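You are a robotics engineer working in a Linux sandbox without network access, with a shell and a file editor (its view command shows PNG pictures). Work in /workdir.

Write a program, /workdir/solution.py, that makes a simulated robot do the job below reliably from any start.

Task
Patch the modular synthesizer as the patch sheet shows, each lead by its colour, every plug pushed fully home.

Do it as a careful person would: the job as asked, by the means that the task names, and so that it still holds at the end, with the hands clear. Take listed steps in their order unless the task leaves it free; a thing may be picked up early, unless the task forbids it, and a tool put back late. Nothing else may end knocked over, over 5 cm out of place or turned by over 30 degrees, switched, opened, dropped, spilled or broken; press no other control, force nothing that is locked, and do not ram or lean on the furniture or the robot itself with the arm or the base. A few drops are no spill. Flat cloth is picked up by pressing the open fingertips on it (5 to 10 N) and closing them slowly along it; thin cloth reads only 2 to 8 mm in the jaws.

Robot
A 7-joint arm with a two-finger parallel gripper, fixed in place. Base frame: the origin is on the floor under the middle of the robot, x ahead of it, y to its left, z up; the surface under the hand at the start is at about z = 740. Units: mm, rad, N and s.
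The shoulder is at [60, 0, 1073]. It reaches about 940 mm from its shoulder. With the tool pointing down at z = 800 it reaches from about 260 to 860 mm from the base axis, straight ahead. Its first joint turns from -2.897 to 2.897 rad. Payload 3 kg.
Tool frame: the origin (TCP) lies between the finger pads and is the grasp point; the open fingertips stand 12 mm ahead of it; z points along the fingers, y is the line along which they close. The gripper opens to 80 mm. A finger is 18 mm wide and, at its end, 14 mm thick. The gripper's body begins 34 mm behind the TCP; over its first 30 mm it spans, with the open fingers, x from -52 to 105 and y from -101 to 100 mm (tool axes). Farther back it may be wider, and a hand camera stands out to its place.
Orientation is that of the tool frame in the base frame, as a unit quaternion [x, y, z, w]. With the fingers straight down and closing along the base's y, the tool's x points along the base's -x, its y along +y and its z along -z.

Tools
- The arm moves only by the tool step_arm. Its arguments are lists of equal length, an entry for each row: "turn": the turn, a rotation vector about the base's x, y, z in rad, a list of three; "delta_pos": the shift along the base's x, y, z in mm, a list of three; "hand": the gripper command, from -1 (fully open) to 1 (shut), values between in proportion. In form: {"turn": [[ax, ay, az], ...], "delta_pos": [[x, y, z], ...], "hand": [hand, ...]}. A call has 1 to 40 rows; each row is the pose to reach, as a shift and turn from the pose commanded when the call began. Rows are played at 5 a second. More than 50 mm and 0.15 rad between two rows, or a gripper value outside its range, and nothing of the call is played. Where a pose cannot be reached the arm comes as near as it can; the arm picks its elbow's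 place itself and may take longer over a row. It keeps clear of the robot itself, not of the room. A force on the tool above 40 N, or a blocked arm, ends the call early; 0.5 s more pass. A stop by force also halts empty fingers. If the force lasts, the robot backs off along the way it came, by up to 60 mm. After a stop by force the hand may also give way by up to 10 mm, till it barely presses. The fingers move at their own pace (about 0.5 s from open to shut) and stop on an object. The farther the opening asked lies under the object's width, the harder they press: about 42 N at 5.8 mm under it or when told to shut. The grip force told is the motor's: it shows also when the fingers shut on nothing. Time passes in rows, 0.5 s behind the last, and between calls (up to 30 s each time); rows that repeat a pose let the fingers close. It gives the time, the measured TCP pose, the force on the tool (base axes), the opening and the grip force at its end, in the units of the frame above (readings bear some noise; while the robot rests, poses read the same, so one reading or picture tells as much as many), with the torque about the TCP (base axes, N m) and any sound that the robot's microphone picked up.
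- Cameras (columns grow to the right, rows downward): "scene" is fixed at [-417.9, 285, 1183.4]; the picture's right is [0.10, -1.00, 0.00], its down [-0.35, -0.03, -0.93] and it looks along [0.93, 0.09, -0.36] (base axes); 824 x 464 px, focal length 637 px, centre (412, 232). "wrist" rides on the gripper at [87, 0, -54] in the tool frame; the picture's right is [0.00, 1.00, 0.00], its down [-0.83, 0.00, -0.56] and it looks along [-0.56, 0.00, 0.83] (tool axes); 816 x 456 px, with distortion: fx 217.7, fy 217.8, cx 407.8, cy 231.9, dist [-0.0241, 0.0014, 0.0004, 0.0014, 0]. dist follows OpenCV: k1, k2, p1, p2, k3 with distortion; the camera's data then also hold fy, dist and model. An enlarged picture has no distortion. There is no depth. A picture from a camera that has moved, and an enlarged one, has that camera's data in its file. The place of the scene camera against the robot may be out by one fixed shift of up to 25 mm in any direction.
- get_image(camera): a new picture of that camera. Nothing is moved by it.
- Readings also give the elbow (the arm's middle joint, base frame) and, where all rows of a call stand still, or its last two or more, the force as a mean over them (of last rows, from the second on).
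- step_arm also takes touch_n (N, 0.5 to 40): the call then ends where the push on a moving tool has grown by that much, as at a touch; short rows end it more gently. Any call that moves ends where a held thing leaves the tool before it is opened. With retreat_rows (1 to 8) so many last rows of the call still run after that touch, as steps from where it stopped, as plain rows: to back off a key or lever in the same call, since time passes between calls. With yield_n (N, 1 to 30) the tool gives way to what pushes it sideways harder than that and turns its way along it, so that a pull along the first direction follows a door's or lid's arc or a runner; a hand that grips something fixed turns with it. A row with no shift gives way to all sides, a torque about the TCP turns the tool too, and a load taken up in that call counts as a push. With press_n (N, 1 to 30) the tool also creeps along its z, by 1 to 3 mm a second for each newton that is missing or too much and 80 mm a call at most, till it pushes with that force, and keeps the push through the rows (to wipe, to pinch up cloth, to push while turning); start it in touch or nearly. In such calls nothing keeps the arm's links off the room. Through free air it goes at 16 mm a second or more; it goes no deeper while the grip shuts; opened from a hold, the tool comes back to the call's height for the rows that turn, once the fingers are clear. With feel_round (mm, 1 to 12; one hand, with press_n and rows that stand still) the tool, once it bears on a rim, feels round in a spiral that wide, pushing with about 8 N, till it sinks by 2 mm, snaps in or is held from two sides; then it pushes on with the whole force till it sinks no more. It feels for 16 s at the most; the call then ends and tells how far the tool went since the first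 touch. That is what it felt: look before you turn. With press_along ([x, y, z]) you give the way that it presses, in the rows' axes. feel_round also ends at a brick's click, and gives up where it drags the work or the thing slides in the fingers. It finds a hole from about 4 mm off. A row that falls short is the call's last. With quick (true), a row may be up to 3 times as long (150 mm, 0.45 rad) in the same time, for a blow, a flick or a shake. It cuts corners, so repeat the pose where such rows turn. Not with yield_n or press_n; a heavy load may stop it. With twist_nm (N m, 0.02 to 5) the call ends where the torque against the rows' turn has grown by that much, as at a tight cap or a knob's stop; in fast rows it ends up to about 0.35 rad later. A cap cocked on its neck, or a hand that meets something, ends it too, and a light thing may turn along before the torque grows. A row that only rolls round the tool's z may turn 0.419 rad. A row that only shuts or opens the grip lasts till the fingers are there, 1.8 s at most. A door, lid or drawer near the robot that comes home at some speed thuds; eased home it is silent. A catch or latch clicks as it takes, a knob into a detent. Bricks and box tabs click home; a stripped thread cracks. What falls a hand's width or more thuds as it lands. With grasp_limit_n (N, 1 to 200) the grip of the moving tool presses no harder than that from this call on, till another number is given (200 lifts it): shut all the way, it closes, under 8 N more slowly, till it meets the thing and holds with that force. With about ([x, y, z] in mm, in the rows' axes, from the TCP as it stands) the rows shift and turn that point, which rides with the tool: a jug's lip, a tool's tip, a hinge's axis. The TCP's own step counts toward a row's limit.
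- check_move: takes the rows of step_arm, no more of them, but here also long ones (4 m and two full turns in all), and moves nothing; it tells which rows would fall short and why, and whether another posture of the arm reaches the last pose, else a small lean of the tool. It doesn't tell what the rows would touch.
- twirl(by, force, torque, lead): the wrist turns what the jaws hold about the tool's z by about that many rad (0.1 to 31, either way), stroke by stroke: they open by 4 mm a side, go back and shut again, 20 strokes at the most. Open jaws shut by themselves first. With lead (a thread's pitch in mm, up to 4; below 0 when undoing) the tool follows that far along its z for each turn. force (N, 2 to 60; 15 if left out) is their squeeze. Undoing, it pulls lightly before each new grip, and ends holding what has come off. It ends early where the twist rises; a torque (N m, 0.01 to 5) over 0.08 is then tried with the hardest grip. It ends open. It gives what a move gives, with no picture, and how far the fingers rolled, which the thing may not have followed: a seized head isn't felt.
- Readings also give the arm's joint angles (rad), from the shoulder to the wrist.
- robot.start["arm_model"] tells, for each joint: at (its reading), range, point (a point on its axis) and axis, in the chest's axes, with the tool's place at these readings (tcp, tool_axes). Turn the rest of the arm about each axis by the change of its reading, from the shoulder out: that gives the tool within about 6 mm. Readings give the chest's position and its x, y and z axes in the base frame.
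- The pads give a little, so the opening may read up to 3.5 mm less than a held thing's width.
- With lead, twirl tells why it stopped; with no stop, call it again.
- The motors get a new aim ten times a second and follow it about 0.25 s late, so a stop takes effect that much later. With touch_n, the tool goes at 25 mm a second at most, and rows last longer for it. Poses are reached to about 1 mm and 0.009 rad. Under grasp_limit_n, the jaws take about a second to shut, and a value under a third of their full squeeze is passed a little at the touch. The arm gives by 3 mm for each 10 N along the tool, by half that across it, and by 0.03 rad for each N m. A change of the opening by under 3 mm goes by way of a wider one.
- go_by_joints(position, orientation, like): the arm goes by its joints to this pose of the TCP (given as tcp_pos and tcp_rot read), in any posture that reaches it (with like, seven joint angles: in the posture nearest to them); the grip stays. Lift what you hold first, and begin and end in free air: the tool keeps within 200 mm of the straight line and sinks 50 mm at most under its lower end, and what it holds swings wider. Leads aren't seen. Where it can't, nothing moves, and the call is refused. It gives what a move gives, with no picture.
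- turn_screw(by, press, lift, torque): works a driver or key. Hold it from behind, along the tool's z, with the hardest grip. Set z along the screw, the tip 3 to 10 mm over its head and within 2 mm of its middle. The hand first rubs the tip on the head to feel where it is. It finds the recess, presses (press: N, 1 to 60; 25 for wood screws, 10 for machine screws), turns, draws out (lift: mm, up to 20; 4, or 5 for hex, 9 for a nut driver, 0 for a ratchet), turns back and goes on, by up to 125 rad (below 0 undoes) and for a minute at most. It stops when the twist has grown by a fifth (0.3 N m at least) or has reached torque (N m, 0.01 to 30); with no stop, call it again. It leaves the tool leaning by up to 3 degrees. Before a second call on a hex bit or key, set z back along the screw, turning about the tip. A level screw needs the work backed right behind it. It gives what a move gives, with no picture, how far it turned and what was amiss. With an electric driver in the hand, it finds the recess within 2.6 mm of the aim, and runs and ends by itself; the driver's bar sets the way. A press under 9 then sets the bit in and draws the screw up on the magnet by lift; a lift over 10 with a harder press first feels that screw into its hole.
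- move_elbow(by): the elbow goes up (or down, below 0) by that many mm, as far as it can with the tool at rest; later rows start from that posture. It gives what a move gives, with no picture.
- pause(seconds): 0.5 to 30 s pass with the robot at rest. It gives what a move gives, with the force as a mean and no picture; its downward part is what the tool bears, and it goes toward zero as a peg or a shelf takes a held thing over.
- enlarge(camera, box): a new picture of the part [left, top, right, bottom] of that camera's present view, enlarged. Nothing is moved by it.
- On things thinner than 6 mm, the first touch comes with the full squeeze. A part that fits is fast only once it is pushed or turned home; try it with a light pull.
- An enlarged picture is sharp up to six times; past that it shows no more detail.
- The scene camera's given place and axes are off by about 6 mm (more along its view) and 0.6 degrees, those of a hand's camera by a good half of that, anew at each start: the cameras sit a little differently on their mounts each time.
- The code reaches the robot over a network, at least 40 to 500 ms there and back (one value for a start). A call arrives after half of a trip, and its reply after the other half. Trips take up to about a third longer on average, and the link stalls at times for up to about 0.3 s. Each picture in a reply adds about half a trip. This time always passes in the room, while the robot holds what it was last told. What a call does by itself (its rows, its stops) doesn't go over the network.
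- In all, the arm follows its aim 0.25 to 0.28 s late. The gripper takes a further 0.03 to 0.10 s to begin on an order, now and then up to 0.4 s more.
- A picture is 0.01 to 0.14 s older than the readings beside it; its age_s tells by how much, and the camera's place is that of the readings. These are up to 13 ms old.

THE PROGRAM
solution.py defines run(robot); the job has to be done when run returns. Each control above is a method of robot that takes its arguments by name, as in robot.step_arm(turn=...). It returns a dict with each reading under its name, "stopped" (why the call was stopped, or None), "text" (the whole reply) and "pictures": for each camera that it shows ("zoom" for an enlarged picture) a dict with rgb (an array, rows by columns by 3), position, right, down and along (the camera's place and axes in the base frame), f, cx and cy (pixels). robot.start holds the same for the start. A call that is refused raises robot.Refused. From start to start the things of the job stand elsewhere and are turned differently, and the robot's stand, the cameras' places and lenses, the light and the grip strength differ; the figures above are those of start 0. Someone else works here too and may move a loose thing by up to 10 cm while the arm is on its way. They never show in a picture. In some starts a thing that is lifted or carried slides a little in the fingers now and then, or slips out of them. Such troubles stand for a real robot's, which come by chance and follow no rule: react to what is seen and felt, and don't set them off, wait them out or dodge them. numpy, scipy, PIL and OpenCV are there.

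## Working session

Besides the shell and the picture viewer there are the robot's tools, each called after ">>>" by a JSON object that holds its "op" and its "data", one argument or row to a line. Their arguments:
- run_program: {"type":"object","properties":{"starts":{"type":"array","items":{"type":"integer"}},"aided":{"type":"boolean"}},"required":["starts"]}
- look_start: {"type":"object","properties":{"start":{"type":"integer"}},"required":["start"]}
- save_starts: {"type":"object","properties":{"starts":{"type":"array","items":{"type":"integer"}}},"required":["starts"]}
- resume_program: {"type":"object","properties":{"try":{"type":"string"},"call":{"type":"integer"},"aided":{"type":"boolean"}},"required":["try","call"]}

Start 0 reads:
time: 0.0
tcp_pos: [514.4, 220.8, 1002.3]
tcp_rot: [0.0, 1.0, 0.0, 0.0]
contact_force: [-0.3, -0.2, -0.3]
moment: [0.01, 0.0, 0.0]
finger_gap: 80.0
finger_force: 0.0
joint angles: [0.419, -0.04, 0.033, 2.307, 0.002, 0.874, 0.452]
elbow: [123.6, 31.0, 1392.7]
chest position: [0.1, -0.2, 1073.0]
chest axes: [[1.0, -0.0002, 0.0], [0.0002, 1.0, 0.0], [0.0, 0.0, 1.0]]
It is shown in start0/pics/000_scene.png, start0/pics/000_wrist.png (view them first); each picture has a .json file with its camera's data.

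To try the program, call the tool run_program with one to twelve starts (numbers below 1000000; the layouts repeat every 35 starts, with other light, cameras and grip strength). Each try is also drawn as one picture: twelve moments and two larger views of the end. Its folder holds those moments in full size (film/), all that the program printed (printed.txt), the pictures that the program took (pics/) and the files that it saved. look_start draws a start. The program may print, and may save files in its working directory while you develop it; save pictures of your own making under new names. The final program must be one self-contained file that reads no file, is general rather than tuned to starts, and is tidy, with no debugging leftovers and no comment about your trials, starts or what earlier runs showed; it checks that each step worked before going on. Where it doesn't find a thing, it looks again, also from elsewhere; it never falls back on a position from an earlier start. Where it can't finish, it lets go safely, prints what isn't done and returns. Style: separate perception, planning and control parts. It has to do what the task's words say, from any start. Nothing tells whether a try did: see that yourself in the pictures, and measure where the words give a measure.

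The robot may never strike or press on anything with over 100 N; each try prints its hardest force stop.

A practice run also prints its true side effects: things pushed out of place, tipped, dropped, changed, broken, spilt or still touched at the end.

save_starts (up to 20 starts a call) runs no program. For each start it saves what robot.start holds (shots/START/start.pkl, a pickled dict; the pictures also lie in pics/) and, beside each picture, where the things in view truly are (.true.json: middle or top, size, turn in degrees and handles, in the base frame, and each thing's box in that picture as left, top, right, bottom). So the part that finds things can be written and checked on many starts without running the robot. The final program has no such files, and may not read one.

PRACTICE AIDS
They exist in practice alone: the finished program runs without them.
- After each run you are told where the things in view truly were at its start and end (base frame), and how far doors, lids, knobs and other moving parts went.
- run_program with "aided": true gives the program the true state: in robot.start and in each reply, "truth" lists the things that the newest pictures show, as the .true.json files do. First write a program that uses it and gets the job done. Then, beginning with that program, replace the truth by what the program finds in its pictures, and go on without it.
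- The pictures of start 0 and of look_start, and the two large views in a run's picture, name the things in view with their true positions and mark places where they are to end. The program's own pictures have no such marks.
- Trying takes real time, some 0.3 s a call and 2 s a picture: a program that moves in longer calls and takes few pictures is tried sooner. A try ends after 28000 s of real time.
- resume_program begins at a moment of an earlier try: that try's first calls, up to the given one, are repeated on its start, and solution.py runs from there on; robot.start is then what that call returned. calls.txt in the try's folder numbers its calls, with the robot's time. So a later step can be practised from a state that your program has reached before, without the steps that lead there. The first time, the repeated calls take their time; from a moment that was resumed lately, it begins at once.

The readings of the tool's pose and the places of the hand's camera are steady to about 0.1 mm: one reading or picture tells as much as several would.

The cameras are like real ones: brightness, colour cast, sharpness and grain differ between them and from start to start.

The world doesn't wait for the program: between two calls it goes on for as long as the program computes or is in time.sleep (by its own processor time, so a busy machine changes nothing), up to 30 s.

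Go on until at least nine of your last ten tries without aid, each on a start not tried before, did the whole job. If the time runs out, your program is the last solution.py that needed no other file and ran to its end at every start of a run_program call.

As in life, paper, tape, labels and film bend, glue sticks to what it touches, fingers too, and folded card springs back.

```bash
cd /workdir; ls -laR . | head -50; cat start0/pics/*.json; nproc; free -g; python3 -c "import cv2, scipy, numpy; print(cv2.__version__, scipy.__version__, numpy.__version__)"
```

```text
.:
total 16
drwxr-xr-x  4 agent agent 4096 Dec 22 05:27 .
drwxr-xr-x 22 root  root  4096 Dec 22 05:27 ..
drwxr-xr-x  2 agent agent 4096 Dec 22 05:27 pics
drwxr-xr-x  3 agent agent 4096 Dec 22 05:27 start0

./pics:
total 8
drwxr-xr-x 2 agent agent 4096 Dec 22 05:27 .
drwxr-xr-x 4 agent agent 4096 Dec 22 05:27 ..

./start0:
total 12
drwxr-xr-x 3 agent agent 4096 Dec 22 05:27 .
drwxr-xr-x 4 agent agent 4096 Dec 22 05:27 ..
drwxr-xr-x 2 agent agent 4096 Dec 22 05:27 pics

./start0/pics:
total 1032
drwxr-xr-x 2 agent agent   4096 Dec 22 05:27 .
drwxr-xr-x 3 agent agent   4096 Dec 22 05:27 ..
-rw-r--r-- 1 agent agent    196 Jan  1  1970 000_scene.json
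-rw-r--r-- 1 agent agent 548587 Jan  1  1970 000_scene.png
-rw-r--r-- 1 agent agent    271 Jan  1  1970 000_wrist.json
-rw-r--r-- 1 agent agent 489072 Jan  1  1970 000_wrist.png
{"position": [-417.9, 285.0, 1183.4], "right": [0.0952, -0.9955, 0.0], "down": [-0.3539, -0.0338, -0.9347], "along": [0.9304, 0.089, -0.3555], "f": 637.4, "cx": 412.0, "cy": 232.0, "age_s": 0.107}{"position": [428.0, 221.8, 1056.3], "right": [0.0006, 1.0, 0.0005], "down": [0.8269, -0.0007, 0.5624], "along": [0.5624, 0.0001, -0.8269], "f": 217.7, "cx": 407.8, "cy": 231.9, "fy": 217.8, "dist": [-0.0241, 0.0014, 0.0004, 0.0014, 0], "model": "radial", "age_s": 0.102}2
               total        used        free      shared  buff/cache   available
Mem:               3           0           3           0           0           3
Swap:              0           0           0
4.12.0 1.16.1 2.3.5
```

View /workdir/start0/pics/000_scene.png

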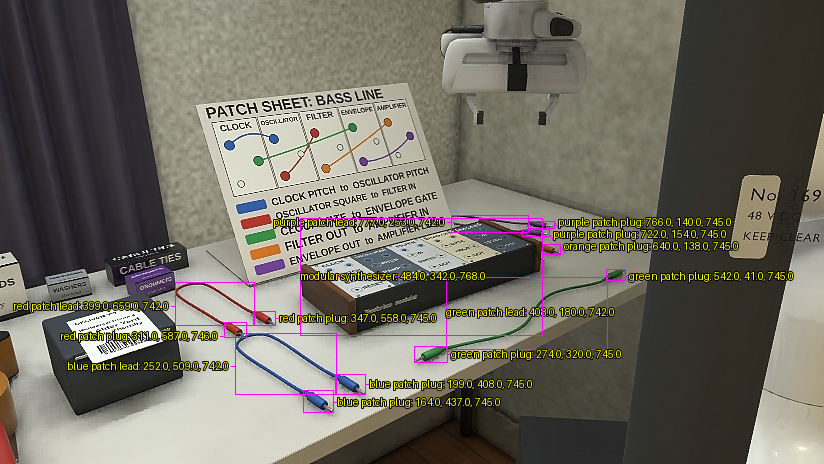

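View /workdir/start0/pics/000_wrist.png

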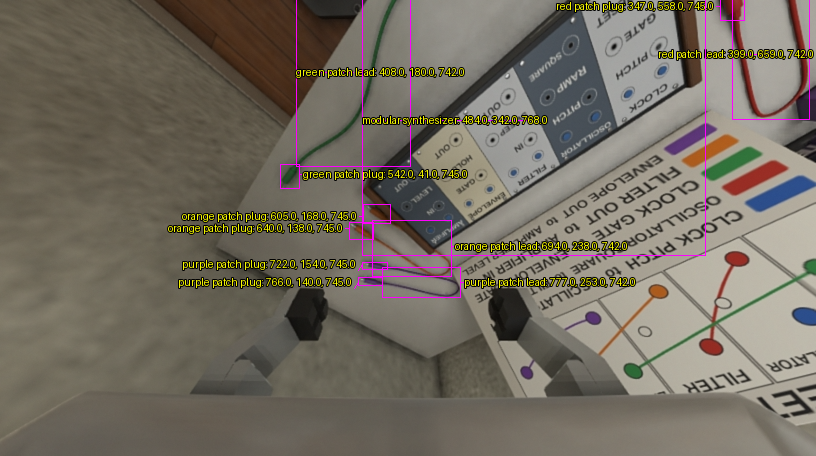

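>>> {"op": "save_starts", "data": {
  "starts": [0,1,2,3,4,5,6,7,8,9,10,11,12,13,14,15,16,17,18,19]
}}

```text
shots/0: start.pkl, pics/000_scene.true.json, pics/000_wrist.true.json
shots/1: start.pkl, pics/000_scene.true.json, pics/000_wrist.true.json
shots/2: start.pkl, pics/000_scene.true.json, pics/000_wrist.true.json
shots/3: start.pkl, pics/000_scene.true.json, pics/000_wrist.true.json
shots/4: start.pkl, pics/000_scene.true.json, pics/000_wrist.true.json
shots/5: start.pkl, pics/000_scene.true.json, pics/000_wrist.true.json
shots/6: start.pkl, pics/000_scene.true.json, pics/000_wrist.true.json
shots/7: start.pkl, pics/000_scene.true.json, pics/000_wrist.true.json
shots/8: start.pkl, pics/000_scene.true.json, pics/000_wrist.true.json
shots/9: start.pkl, pics/000_scene.true.json, pics/000_wrist.true.json
shots/10: start.pkl, pics/000_scene.true.json, pics/000_wrist.true.json
shots/11: start.pkl, pics/000_scene.true.json, pics/000_wrist.true.json
shots/12: start.pkl, pics/000_scene.true.json, pics/000_wrist.true.json
shots/13: start.pkl, pics/000_scene.true.json, pics/000_wrist.true.json
shots/14: start.pkl, pics/000_scene.true.json, pics/000_wrist.true.json
shots/15: start.pkl, pics/000_scene.true.json, pics/000_wrist.true.json
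shots/16: start.pkl, pics/000_scene.true.json, pics/000_wrist.true.json
shots/17: start.pkl, pics/000_scene.true.json, pics/000_wrist.true.json
shots/18: start.pkl, pics/000_scene.true.json, pics/000_wrist.true.json
shots/19: start.pkl, pics/000_scene.true.json, pics/000_wrist.true.json
```

>>> {"op": "look_start", "data": {
  "start": 1
}}

```text
time: 0.0
tcp_pos: [211.1, 401.2, 1103.0]
tcp_rot: [0.0, 1.0, 0.0, 0.0]
contact_force: [-0.5, -0.2, 0.2]
moment: [-0.01, -0.01, 0.01]
finger_gap: 79.9
finger_force: 0.1
joint angles: [1.196, -0.386, 0.012, 2.391, 0.005, 1.136, 1.206]
elbow: [44.4, -37.8, 1396.9]
chest position: [0.0, 0.1, 1073.2]
chest axes: [[1.0, -0.0002, 0.0], [0.0002, 1.0, 0.0], [0.0, 0.0, 1.0]]
pictures: runs/002_start1/pics/000_scene.png, runs/002_start1/pics/000_wrist.png
```

>>> {"op": "save_starts", "data": {
  "starts": [20,21,22,23,24,25,26,27,28,29,30,31,32,33,34]
}}

```text
shots/20: start.pkl, pics/000_scene.true.json, pics/000_wrist.true.json
shots/21: start.pkl, pics/000_scene.true.json, pics/000_wrist.true.json
shots/22: start.pkl, pics/000_scene.true.json, pics/000_wrist.true.json
shots/23: start.pkl, pics/000_scene.true.json, pics/000_wrist.true.json
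shots/24: start.pkl, pics/000_scene.true.json, pics/000_wrist.true.json
shots/25: start.pkl, pics/000_scene.true.json, pics/000_wrist.true.json
shots/26: start.pkl, pics/000_scene.true.json, pics/000_wrist.true.json
shots/27: start.pkl, pics/000_scene.true.json, pics/000_wrist.true.json
shots/28: start.pkl, pics/000_scene.true.json, pics/000_wrist.true.json
shots/29: start.pkl, pics/000_scene.true.json, pics/000_wrist.true.json
shots/30: start.pkl, pics/000_scene.true.json, pics/000_wrist.true.json
shots/31: start.pkl, pics/000_scene.true.json, pics/000_wrist.true.json
shots/32: start.pkl, pics/000_scene.true.json, pics/000_wrist.true.json
shots/33: start.pkl, pics/000_scene.true.json, pics/000_wrist.true.json
shots/34: start.pkl, pics/000_scene.true.json, pics/000_wrist.true.json
```

```bash
cd /workdir; ls shots/0 shots/0/pics; cat shots/0/pics/000_scene.true.json; echo; python3 -c "
import pickle
s=pickle.load(open('shots/0/start.pkl','rb'))
for k,v in s.items():
    if k=='pictures':
        for c,p in v.items(): print(c,{a:(b.shape if a=='rgb' else b) for a,b in p.items()})
    else: print(k,':',v)
"; which tesseract; pip list 2>/dev/null; fc-list | head -30
```

```text
shots/0:
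pics
start.pkl

shots/0/pics:
000_scene.json
000_scene.png
000_scene.true.json
000_wrist.json
000_wrist.png
000_wrist.true.json
{"time_s": 0.0, "things": [{"name": "blue patch lead", "centre": [252.0, 509.0, 742.0], "corners": [[286.0, 575.0, 742.0], [178.0, 455.0, 745.0], [214.0, 426.0, 745.0], [310.0, 555.0, 742.0]], "top_z": 745.0, "box": [235, 333, 336, 394]}, {"name": "blue patch plug", "centre": [164.0, 437.0, 745.0], "size": [11.0, 11.0, 50.0], "yaw": -39.0, "tilt": 90, "foot_top_z": [740.0, 751.0], "box": [303, 390, 333, 412]}, {"name": "blue patch plug", "centre": [199.0, 408.0, 745.0], "size": [11.0, 11.0, 50.0], "yaw": -39.0, "tilt": 90, "foot_top_z": [740.0, 751.0], "box": [335, 374, 365, 394]}, {"name": "red patch lead", "centre": [399.0, 659.0, 742.0], "corners": [[433.0, 725.0, 742.0], [326.0, 605.0, 745.0], [361.0, 576.0, 745.0], [457.0, 705.0, 742.0]], "top_z": 745.0, "box": [175, 282, 254, 325]}, {"name": "red patch plug", "centre": [311.0, 587.0, 746.0], "size": [11.0, 11.0, 50.0], "yaw": -39.0, "tilt": 90, "foot_top_z": [740.0, 751.0], "box": [224, 322, 246, 337]}, {"name": "red patch plug", "centre": [347.0, 558.0, 745.0], "size": [11.0, 11.0, 50.0], "yaw": -39.0, "tilt": 90, "foot_top_z": [740.0, 751.0], "box": [253, 311, 275, 325]}, {"name": "green patch lead", "centre": [408.0, 180.0, 742.0], "corners": [[289.0, 304.0, 745.0], [289.0, 304.0, 745.0], [526.0, 57.0, 745.0], [526.0, 57.0, 745.0]], "top_z": 745.0, "box": [446, 277, 607, 349]}, {"name": "green patch plug", "centre": [274.0, 320.0, 745.0], "size": [11.0, 11.0, 50.0], "yaw": -139.0, "tilt": 90, "foot_top_z": [740.0, 751.0], "box": [414, 346, 447, 362]}, {"name": "green patch plug", "centre": [542.0, 41.0, 745.0], "size": [11.0, 11.0, 50.0], "yaw": -139.0, "tilt": 90, "foot_top_z": [740.0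, 751.0], "box": [606, 269, 625, 280]}, {"name": "orange patch lead", "centre": [694.0, 238.0, 742.0], "corners": [[725.0, 303.0, 742.0], [620.0, 186.0, 745.0], [655.0, 156.0, 745.0], [753.0, 283.0, 742.0]], "top_z": 745.0}, {"name": "orange patch plug", "centre": [605.0, 168.0, 745.0], "size": [11.0, 11.0, 50.0], "yaw": -41.0, "tilt": 90, "foot_top_z": [740.0, 751.0]}, {"name": "orange patch plug", "centre": [640.0, 138.0, 745.0], "size": [11.0, 11.0, 50.0], "yaw": -41.0, "tilt": 90, "foot_top_z": [740.0, 751.0], "box": [542, 244, 560, 254]}, {"name": "purple patch lead", "centre": [777.0, 253.0, 742.0], "corners": [[784.0, 326.0, 742.0], [729.0, 176.0, 745.0], [772.0, 162.0, 745.0], [814.0, 317.0, 742.0]], "top_z": 745.0, "box": [451, 215, 528, 232]}, {"name": "purple patch plug", "centre": [722.0, 154.0, 745.0], "size": [11.0, 11.0, 50.0], "yaw": -17.0, "tilt": 90, "foot_top_z": [740.0, 751.0], "box": [522, 229, 549, 236]}, {"name": "purple patch plug", "centre": [766.0, 140.0, 745.0], "size": [11.0, 11.0, 50.0], "yaw": -17.0, "tilt": 90, "foot_top_z": [740.0, 751.0], "box": [528, 221, 554, 228]}, {"name": "modular synthesizer", "centre": [484.0, 342.0, 768.0], "size": [358.0, 146.0, 56.0], "yaw": -49.0, "tilt": 0, "foot_top_z": [740.0, 796.0], "box": [300, 218, 542, 335]}]}
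stopped : None
text : time: 0.0
tcp_pos: [514.4, 220.8, 1002.3]
tcp_rot: [0.0, 1.0, 0.0, 0.0]
contact_force: [-0.3, -0.2, -0.3]
moment: [0.01, 0.0, 0.0]
finger_gap: 80.0
finger_force: 0.0
joint angles: [0.419, -0.04, 0.033, 2.307, 0.002, 0.874, 0.452]
elbow: [123.6, 31.0, 1392.7]
chest position: [0.1, -0.2, 1073.0]
chest axes: [[1.0, -0.0002, 0.0], [0.0002, 1.0, 0.0], [0.0, 0.0, 1.0]]
time : 0.0
tcp_pos : [514.4, 220.8, 1002.3]
tcp_rot : [0.0, 1.0, 0.0, 0.0]
contact_force : [-0.3, -0.2, -0.3]
moment : [0.01, 0.0, 0.0]
finger_gap : 80.0
finger_force : 0.0
joint angles : [0.419, -0.04, 0.033, 2.307, 0.002, 0.874, 0.452]
elbow : [123.6, 31.0, 1392.7]
chest position : [0.1, -0.2, 1073.0]
chest axes : [[1.0, -0.0002, 0.0], [0.0002, 1.0, 0.0], [0.0, 0.0, 1.0]]
scene {'position': array([-417.9,  285. , 1183.4]), 'right': array([ 0.0952, -0.9955,  0.    ]), 'down': array([-0.3539, -0.0338, -0.9347]), 'along': array([ 0.9304,  0.089 , -0.3555]), 'f': 637.4, 'cx': 412.0, 'cy': 232.0, 'age_s': 0.107, 'rgb': (464, 824, 3)}
wrist {'position': array([ 428. ,  221.8, 1056.3]), 'right': array([6.e-04, 1.e+00, 5.e-04]), 'down': array([ 8.269e-01, -7.000e-04,  5.624e-01]), 'along': array([ 5.624e-01,  1.000e-04, -8.269e-01]), 'f': 217.7, 'cx': 407.8, 'cy': 231.9, 'fy': 217.8, 'dist': array([-0.0241,  0.0014,  0.0004,  0.0014,  0.    ]), 'model': 'radial', 'age_s': 0.102, 'rgb': (456, 816, 3)}
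arm_model : {'at': [0.41888, -0.04067, 0.03351, 2.30715, 0.00175, 0.87511, 0.45152], 'range': [[-2.86234, 2.86234], [-1.72788, 1.72788], [-2.86234, 2.86234], [0.10472, 3.03687], [-2.86234, 2.86234], [-0.57596, 3.12414], [-3.64774, 2.07694]], 'point': [[60.0, 0.0, 0.0], [60.0, 0.0, 0.0], [48.2, -5.2, 315.7], [122.4, 30.8, 319.1], [435.2, 182.6, 136.3], [435.2, 182.6, 136.3], [514.4, 220.9, 29.3]], 'axis': [[0.0, 0.0, 1.0], [-0.4068, 0.9135, 0.0], [-0.0372, -0.0166, 0.9992], [-0.4372, 0.8994, -0.0014], [0.6908, 0.3348, -0.6409], [-0.4361, 0.8999, 0.0], [0.0001, 0.0, -1.0]], 'slides': [False, False, False, False, False, False, False], 'tcp': [514.4, 220.9, -70.7], 'tool_axes': [[-1.0, 0.0002, -0.0001], [0.0002, 1.0, 0.0], [0.0001, 0.0, -1.0]]}which: no tesseract in (/usr/local/sbin:/usr/local/bin:/usr/sbin:/usr/bin:/sbin:/bin)
bash: fc-list: command not found
```

```bash
cd /workdir; mkdir -p v; python3 -c "
import cv2,numpy as np
for g in range(6):
    ims=[cv2.imread(f'shots/{i}/pics/000_scene.png') for i in range(g*6,min(35,g*6+6))]
    ims=[cv2.resize(i,(824,464)) for i in ims]
    while len(ims)<6: ims.append(ims[0]*0)
    cv2.imwrite(f'v/sc{g}.png',np.vstack([np.hstack(ims[k:k+2]) for k in (0,2,4)]))
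"; python3 -c "
import sys;print(sys.version)
import pkgutil;print([m.name for m in pkgutil.iter_modules() if 'site' in str(m.module_finder) or 'dist' in str(m.module_finder)])"; find / -name "*.ttf" -o -name "*.otf" 2>/dev/null | head; which gcc cc
```

```text
3.13.15 (main, Aug  5 2026, 12:25:43) [GCC 15.3.0]
['OpenGL', 'PIL', 'absl', 'etils', 'fsspec', 'glfw', 'importlib_resources', 'mujoco', 'numpy', 'scipy', 'typing_extensions', 'zipp']
which: no cc in (/usr/local/sbin:/usr/local/bin:/usr/sbin:/usr/bin:/sbin:/bin)
```

View /workdir/v/sc0.png

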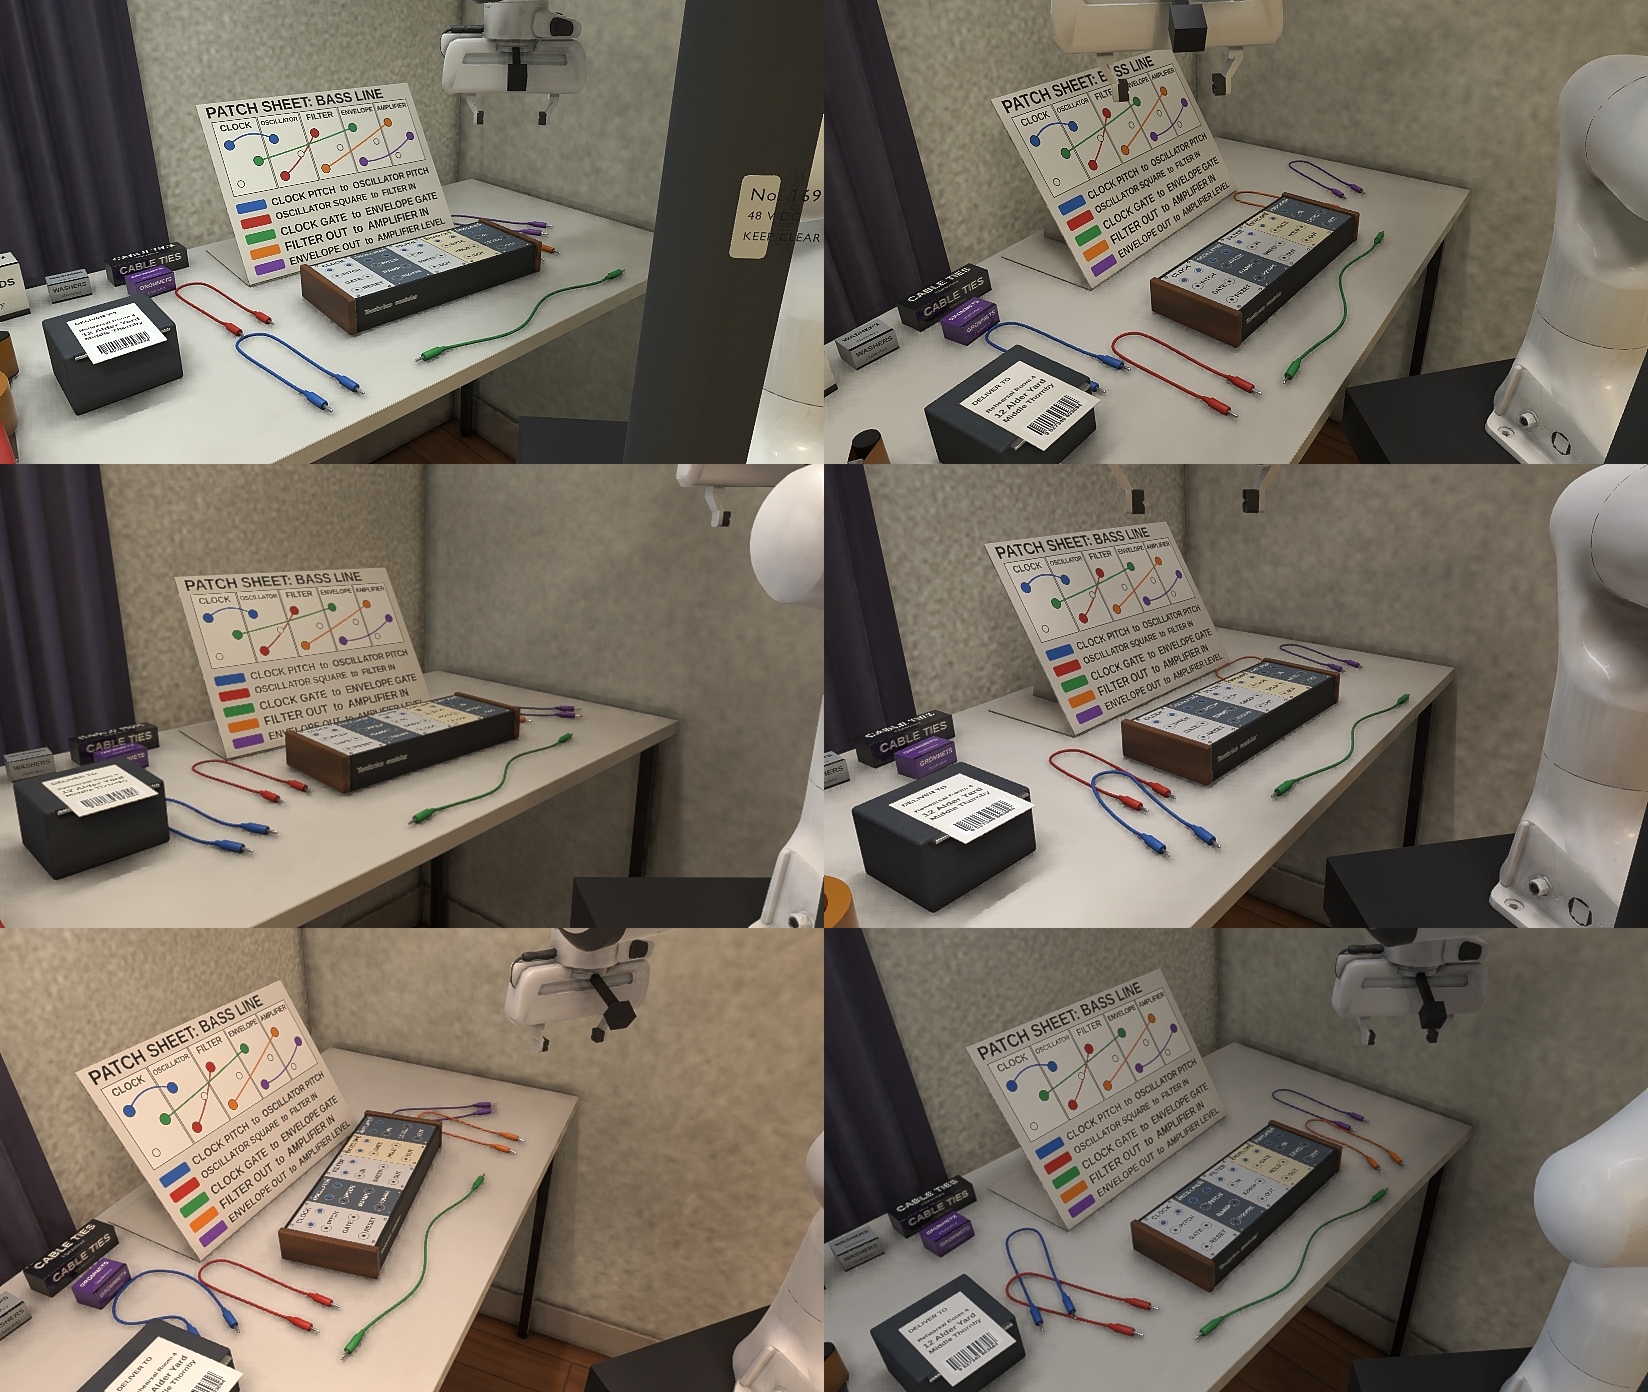

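View /workdir/v/sc1.png

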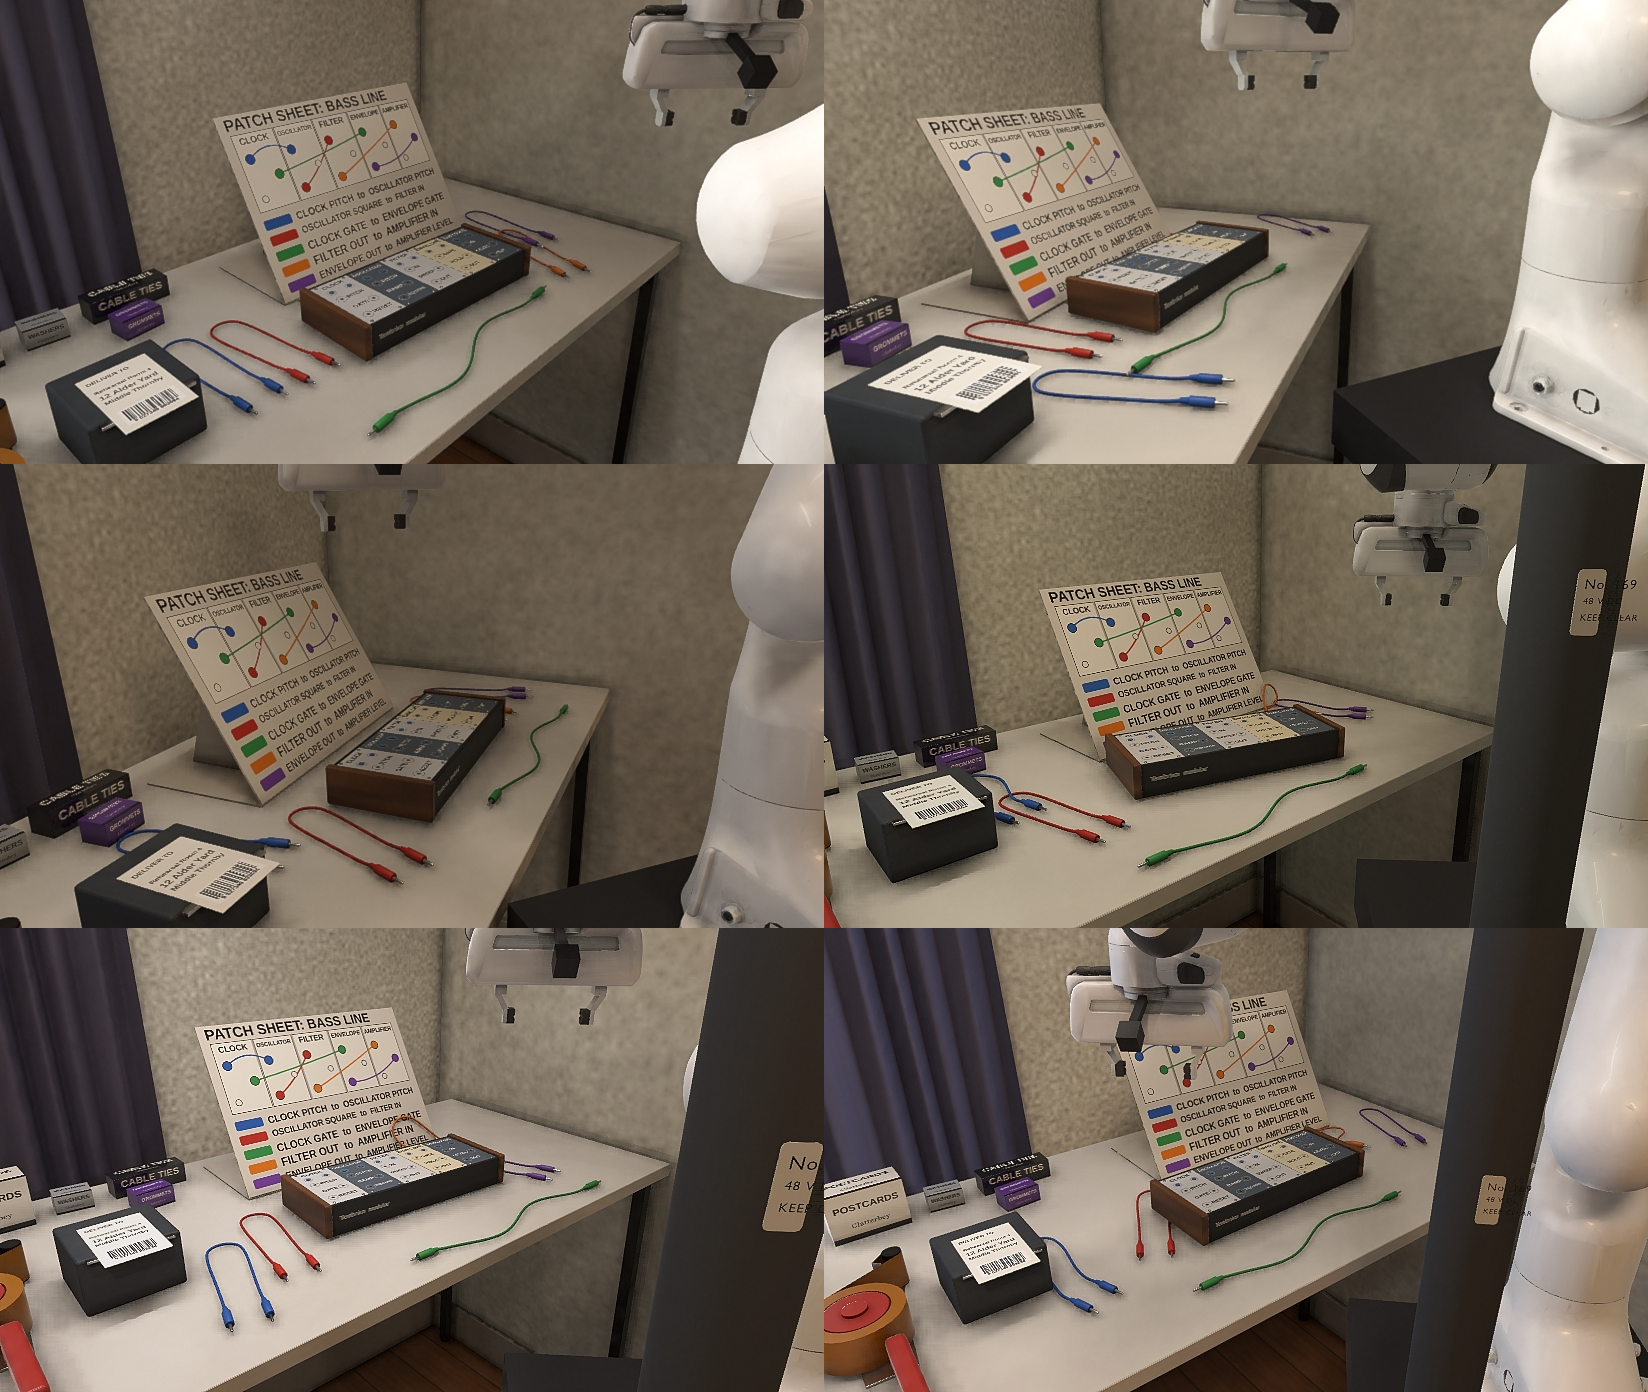

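View /workdir/v/sc2.png

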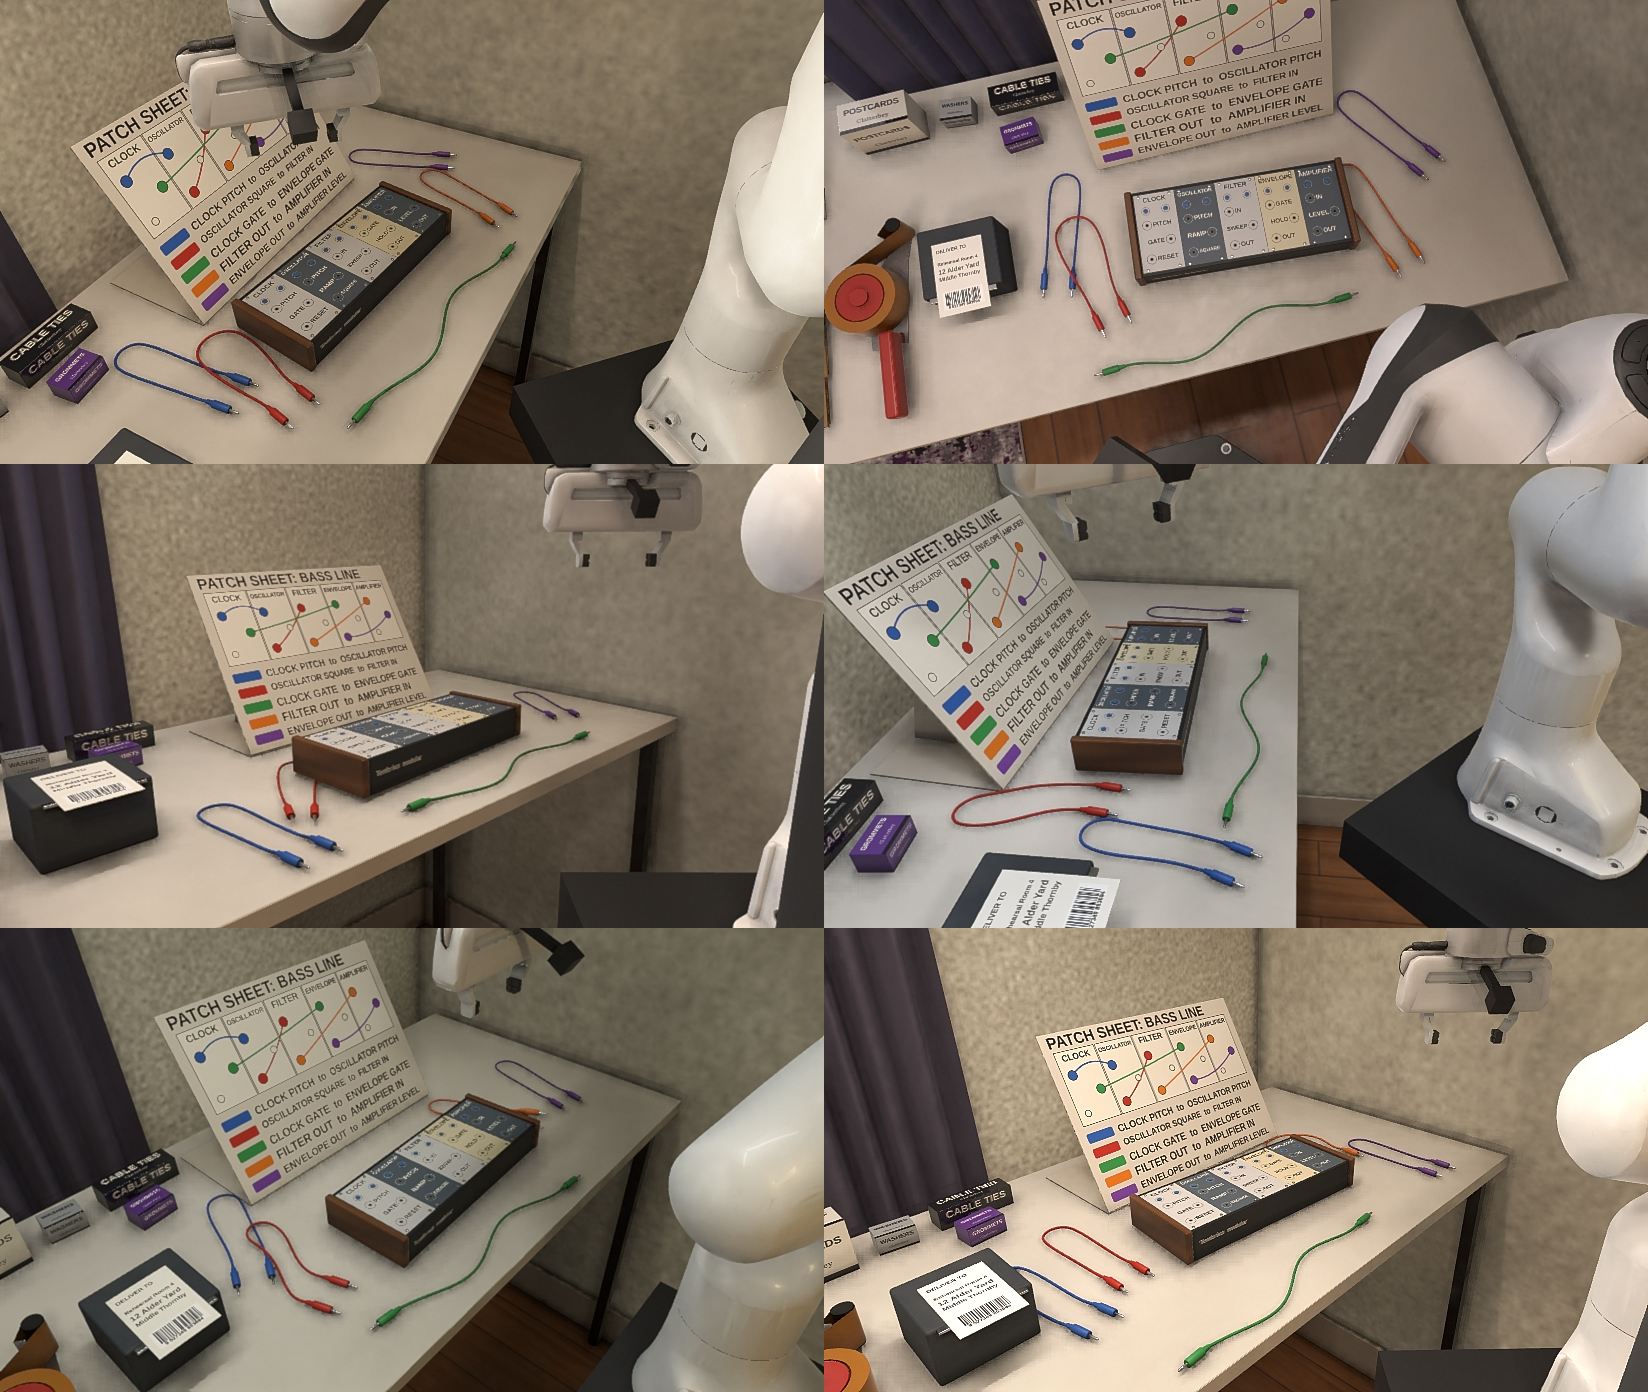

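```bash
cd /workdir; cat > v/lay.py <<'E'
import json,pickle,numpy as np,cv2
cols={'blue':(255,80,0),'red':(0,0,220),'green':(0,160,0),'orange':(0,140,255),'purple':(180,0,140)}
tiles=[]
for i in range(35):
    th={}
    L=[]
    for c in('scene','wrist'):
        for t in json.load(open(f'shots/{i}/pics/000_{c}.true.json'))['things']:
            k=(t['name'],tuple(t['centre']))
            if k not in th: th[k]=t
    s=pickle.load(open(f'shots/{i}/start.pkl','rb'))
    im=np.full((330,330,3),255,np.uint8)
    P=lambda p:(int(165-(p[1]-200)*0.25),int(260-p[0]*0.25))
    cv2.circle(im,P((0,0)),5,(0,0,0),-1); cv2.circle(im,P((60,0)),int(800*.25),(200,200,200),1); cv2.circle(im,P((0,0)),int(260*.25),(200,200,200),1)
    names=set()
    for t in th.values():
        names.add(t['name'])
        n=t['name'];c=np.array(t['centre'][:2])
        if 'synth' in n:
            a=np.radians(t['yaw']);u=np.array([np.cos(a),np.sin(a)]);v=np.array([-u[1],u[0]])
            cv2.polylines(im,[np.array([P(c+x*179*u+y*73*v) for x,y in((1,1),(1,-1),(-1,-1),(-1,1))])],True,(0,0,0))
            print(i,t['centre'],t['size'],t['yaw'],t['foot_top_z'],s['tcp_pos'],s['tcp_rot'],s['pictures']['wrist']['rgb'].shape,round(s['pictures']['wrist']['f']),s['pictures']['scene']['rgb'].shape,len(th))
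        elif 'plug' in n:
            a=np.radians(t['yaw']);u=np.array([-np.sin(a),np.cos(a)])
            cv2.line(im,P(c-25*u),P(c+25*u),cols[n.split()[0]],3)
        elif 'lead' in n:
            cv2.polylines(im,[np.array([P(p) for p in t['corners']])],True,cols[n.split()[0]],1)
        else: print(t)
    cv2.putText(im,str(i),(5,20),0,0.7,(0,0,0),2)
    tiles.append(im)
tiles.append(im*0)
cv2.imwrite('v/lay.png',np.vstack([np.hstack(tiles[k*6:k*6+6]) for k in range(6)]))
E
python3 v/lay.py
```

```text
0 [484.0, 342.0, 768.0] [358.0, 146.0, 56.0] -49.0 [740.0, 796.0] [514.4, 220.8, 1002.3] [0.0, 1.0, 0.0, 0.0] (456, 816, 3) 218 (464, 824, 3) 16
{'name': 'address label', 'centre': [143.0, 564.0, 815.0], 'size': [76.0, 114.0, 0.0], 'yaw': -45.0, 'tilt': 0, 'foot_top_z': [814.0, 816.0], 'box': [136, 361, 277, 451]}
{'name': 'label feeder', 'centre': [161.0, 583.0, 777.0], 'size': [120.0, 118.0, 75.0], 'yaw': -45.0, 'tilt': 0, 'foot_top_z': [740.0, 815.0], 'box': [100, 344, 272, 464]}
{'name': 'address label', 'centre': [214.0, 564.0, 815.0], 'size': [76.0, 114.0, 0.0], 'yaw': -45.0, 'tilt': 0, 'foot_top_z': [814.0, 816.0], 'box': [65, 310, 212, 380]}
{'name': 'label feeder', 'centre': [232.0, 583.0, 777.0], 'size': [120.0, 118.0, 75.0], 'yaw': -45.0, 'tilt': 0, 'foot_top_z': [740.0, 815.0], 'box': [27, 298, 212, 449]}
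4 [571.0, 362.0, 768.0] [358.0, 146.0, 56.0] -37.0 [740.0, 796.0] [476.6, 90.1, 1015.3] [0.0, 1.0, 0.0, 0.0] (456, 816, 3) 218 (464, 824, 3) 16
5 [466.0, 317.0, 768.0] [358.0, 146.0, 56.0] -42.0 [740.0, 796.0] [488.6, 97.2, 1020.5] [0.0, 1.0, 0.0, 0.0] (456, 816, 3) 218 (464, 824, 3) 16
7 [539.0, 249.0, 768.0] [358.0, 146.0, 56.0] -52.0 [740.0, 796.0] [376.1, 167.5, 1053.9] [0.0, 1.0, 0.0, 0.0] (456, 816, 3) 218 (464, 824, 3) 16
{'name': 'patch sheet', 'centre': [693.0, 401.0, 873.0], 'size': [420.0, 193.0, 265.0], 'yaw': -46.0, 'tilt': 0, 'foot_top_z': [740.0, 1005.0], 'box': [91, 104, 346, 324]}
8 [513.0, 157.0, 768.0] [358.0, 146.0, 56.0] -43.0 [740.0, 796.0] [474.0, 255.0, 1094.5] [0.0, 1.0, 0.0, 0.0] (456, 816, 3) 218 (464, 824, 3) 16
{'name': 'patch sheet', 'centre': [676.0, 337.0, 873.0], 'size': [420.0, 193.0, 265.0], 'yaw': -43.0, 'tilt': 0, 'foot_top_z': [740.0, 1005.0], 'box': [143, 98, 394, 344]}
9 [451.0, 387.0, 768.0] [358.0, 146.0, 56.0] -60.0 [740.0, 796.0] [516.6, 91.8, 1000.4] [0.0, 1.0, 0.0, 0.0] (456, 816, 3) 218 (464, 824, 3) 16
10 [563.0, 366.0, 768.0] [358.0, 146.0, 56.0] -49.0 [740.0, 796.0] [386.6, 167.2, 1070.5] [0.0, 1.0, 0.0, 0.0] (456, 816, 3) 218 (464, 824, 3) 16
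{'name': 'address label', 'centre': [107.0, 670.0, 815.0], 'size': [76.0, 114.0, 0.0], 'yaw': -45.0, 'tilt': 0, 'foot_top_z': [814.0, 816.0], 'box': [127, 295, 216, 356]}
{'name': 'label feeder', 'centre': [126.0, 689.0, 777.0], 'size': [120.0, 118.0, 75.0], 'yaw': -45.0, 'tilt': 0, 'foot_top_z': [740.0, 815.0], 'box': [105, 283, 229, 397]}
12 [434.0, 367.0, 768.0] [358.0, 146.0, 56.0] -53.0 [740.0, 796.0] [349.0, 437.6, 1063.1] [0.0, 1.0, 0.0, 0.0] (456, 816, 3) 218 (464, 824, 3) 16
14 [517.0, 362.0, 768.0] [358.0, 146.0, 56.0] -42.0 [740.0, 797.0] [477.2, 88.0, 1034.4] [0.0, 1.0, 0.0, 0.0] (456, 816, 3) 218 (464, 824, 3) 16
{'name': 'address label', 'centre': [214.0, 564.0, 815.0], 'size': [76.0, 114.0, 0.0], 'yaw': -45.0, 'tilt': 0, 'foot_top_z': [814.0, 816.0], 'box': [147, 406, 297, 464]}
{'name': 'label feeder', 'centre': [232.0, 583.0, 777.0], 'size': [120.0, 118.0, 75.0], 'yaw': -45.0, 'tilt': 0, 'foot_top_z': [740.0, 815.0], 'box': [117, 388, 275, 464]}
16 [512.0, -99.0, 768.0] [358.0, 146.0, 56.0] -87.0 [740.0, 796.0] [451.7, -120.7, 1064.0] [0.0, 1.0, 0.0, 0.0] (456, 816, 3) 218 (464, 824, 3) 16
17 [502.0, 354.0, 768.0] [358.0, 146.0, 56.0] -50.0 [740.0, 796.0] [483.1, 46.8, 1024.6] [0.0, 1.0, 0.0, 0.0] (456, 816, 3) 218 (464, 824, 3) 16
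18 [476.0, 273.0, 768.0] [358.0, 146.0, 56.0] -38.0 [740.0, 796.0] [398.4, 393.4, 1001.7] [0.0, 1.0, 0.0, 0.0] (456, 816, 3) 218 (464, 824, 3) 16
19 [462.0, 443.0, 768.0] [358.0, 146.0, 56.0] -45.0 [740.0, 796.0] [299.5, 441.7, 1012.6] [0.0, 1.0, 0.0, 0.0] (456, 816, 3) 218 (464, 824, 3) 16
20 [530.0, 341.0, 768.0] [358.0, 146.0, 56.0] -46.0 [740.0, 796.0] [384.7, 269.5, 1064.0] [0.0, 1.0, 0.0, 0.0] (456, 816, 3) 218 (464, 824, 3) 16
21 [534.0, 234.0, 768.0] [358.0, 146.0, 56.0] -46.0 [740.0, 796.0] [386.2, 323.6, 998.4] [0.0, 1.0, 0.0, 0.0] (456, 816, 3) 218 (464, 824, 3) 16
{'name': 'address label', 'centre': [249.0, 600.0, 815.0], 'size': [76.0, 114.0, 0.0], 'yaw': -45.0, 'tilt': 0, 'foot_top_z': [814.0, 816.0], 'box': [53, 308, 200, 384]}
22 [452.0, 395.0, 768.0] [358.0, 146.0, 56.0] -42.0 [740.0, 796.0] [391.9, 285.8, 1007.6] [0.0, 1.0, 0.0, 0.0] (456, 816, 3) 218 (464, 824, 3) 16
23 [456.0, 234.0, 768.0] [358.0, 146.0, 56.0] -49.0 [740.0, 796.0] [497.4, 191.2, 1079.3] [0.0, 1.0, 0.0, 0.0] (456, 816, 3) 218 (464, 824, 3) 16
25 [381.0, 322.0, 768.0] [358.0, 146.0, 56.0] -40.0 [740.0, 797.0] [407.8, 7.0, 1033.1] [0.0, 1.0, 0.0, 0.0] (456, 816, 3) 218 (464, 824, 3) 16
{'name': 'address label', 'centre': [214.0, 564.0, 815.0], 'size': [76.0, 114.0, 0.0], 'yaw': -45.0, 'tilt': 0, 'foot_top_z': [814.0, 816.0], 'box': [16, 363, 172, 441]}
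27 [291.0, -427.0, 768.0] [358.0, 146.0, 56.0] -141.0 [740.0, 796.0] [120.2, -456.7, 1100.8] [0.0, 1.0, 0.0, 0.0] (456, 816, 3) 218 (464, 824, 3) 16
{'name': 'address label', 'centre': [143.0, 564.0, 815.0], 'size': [76.0, 114.0, 0.0], 'yaw': -45.0, 'tilt': 0, 'foot_top_z': [814.0, 816.0], 'box': [119, 332, 262, 398]}
28 [443.0, 223.0, 768.0] [358.0, 146.0, 56.0] -53.0 [740.0, 796.0] [363.0, 426.2, 1057.7] [0.0, 1.0, 0.0, 0.0] (456, 816, 3) 218 (464, 824, 3) 16
{'name': 'address label', 'centre': [600.0, 348.0, 815.0], 'size': [76.0, 114.0, 0.0], 'yaw': -90.0, 'tilt': 0, 'foot_top_z': [814.0, 816.0], 'box': [41, 350, 178, 435]}
{'name': 'address label', 'centre': [214.0, 564.0, 815.0], 'size': [76.0, 114.0, 0.0], 'yaw': -45.0, 'tilt': 0, 'foot_top_z': [814.0, 816.0], 'box': [42, 389, 223, 463]}
{'name': 'label feeder', 'centre': [232.0, 583.0, 777.0], 'size': [120.0, 118.0, 75.0], 'yaw': -45.0, 'tilt': 0, 'foot_top_z': [740.0, 815.0], 'box': [0, 376, 211, 464]}
31 [445.0, 362.0, 768.0] [358.0, 146.0, 56.0] -43.0 [740.0, 796.0] [264.5, 443.8, 1040.6] [0.0, 1.0, 0.0, 0.0] (456, 816, 3) 218 (464, 824, 3) 16
32 [507.0, -105.0, 768.0] [358.0, 146.0, 56.0] -94.0 [740.0, 796.0] [394.0, 17.7, 1060.4] [0.0, 1.0, 0.0, 0.0] (456, 816, 3) 218 (464, 824, 3) 16
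{'name': 'address label', 'centre': [320.0, 600.0, 815.0], 'size': [76.0, 114.0, 0.0], 'yaw': -45.0, 'tilt': 0, 'foot_top_z': [814.0, 816.0], 'box': [97, 318, 216, 410]}
34 [469.0, 260.0, 768.0] [358.0, 146.0, 56.0] -50.0 [740.0, 796.0] [452.2, -9.0, 1052.2] [0.0, 1.0, 0.0, 0.0] (456, 816, 3) 218 (464, 824, 3) 16
```

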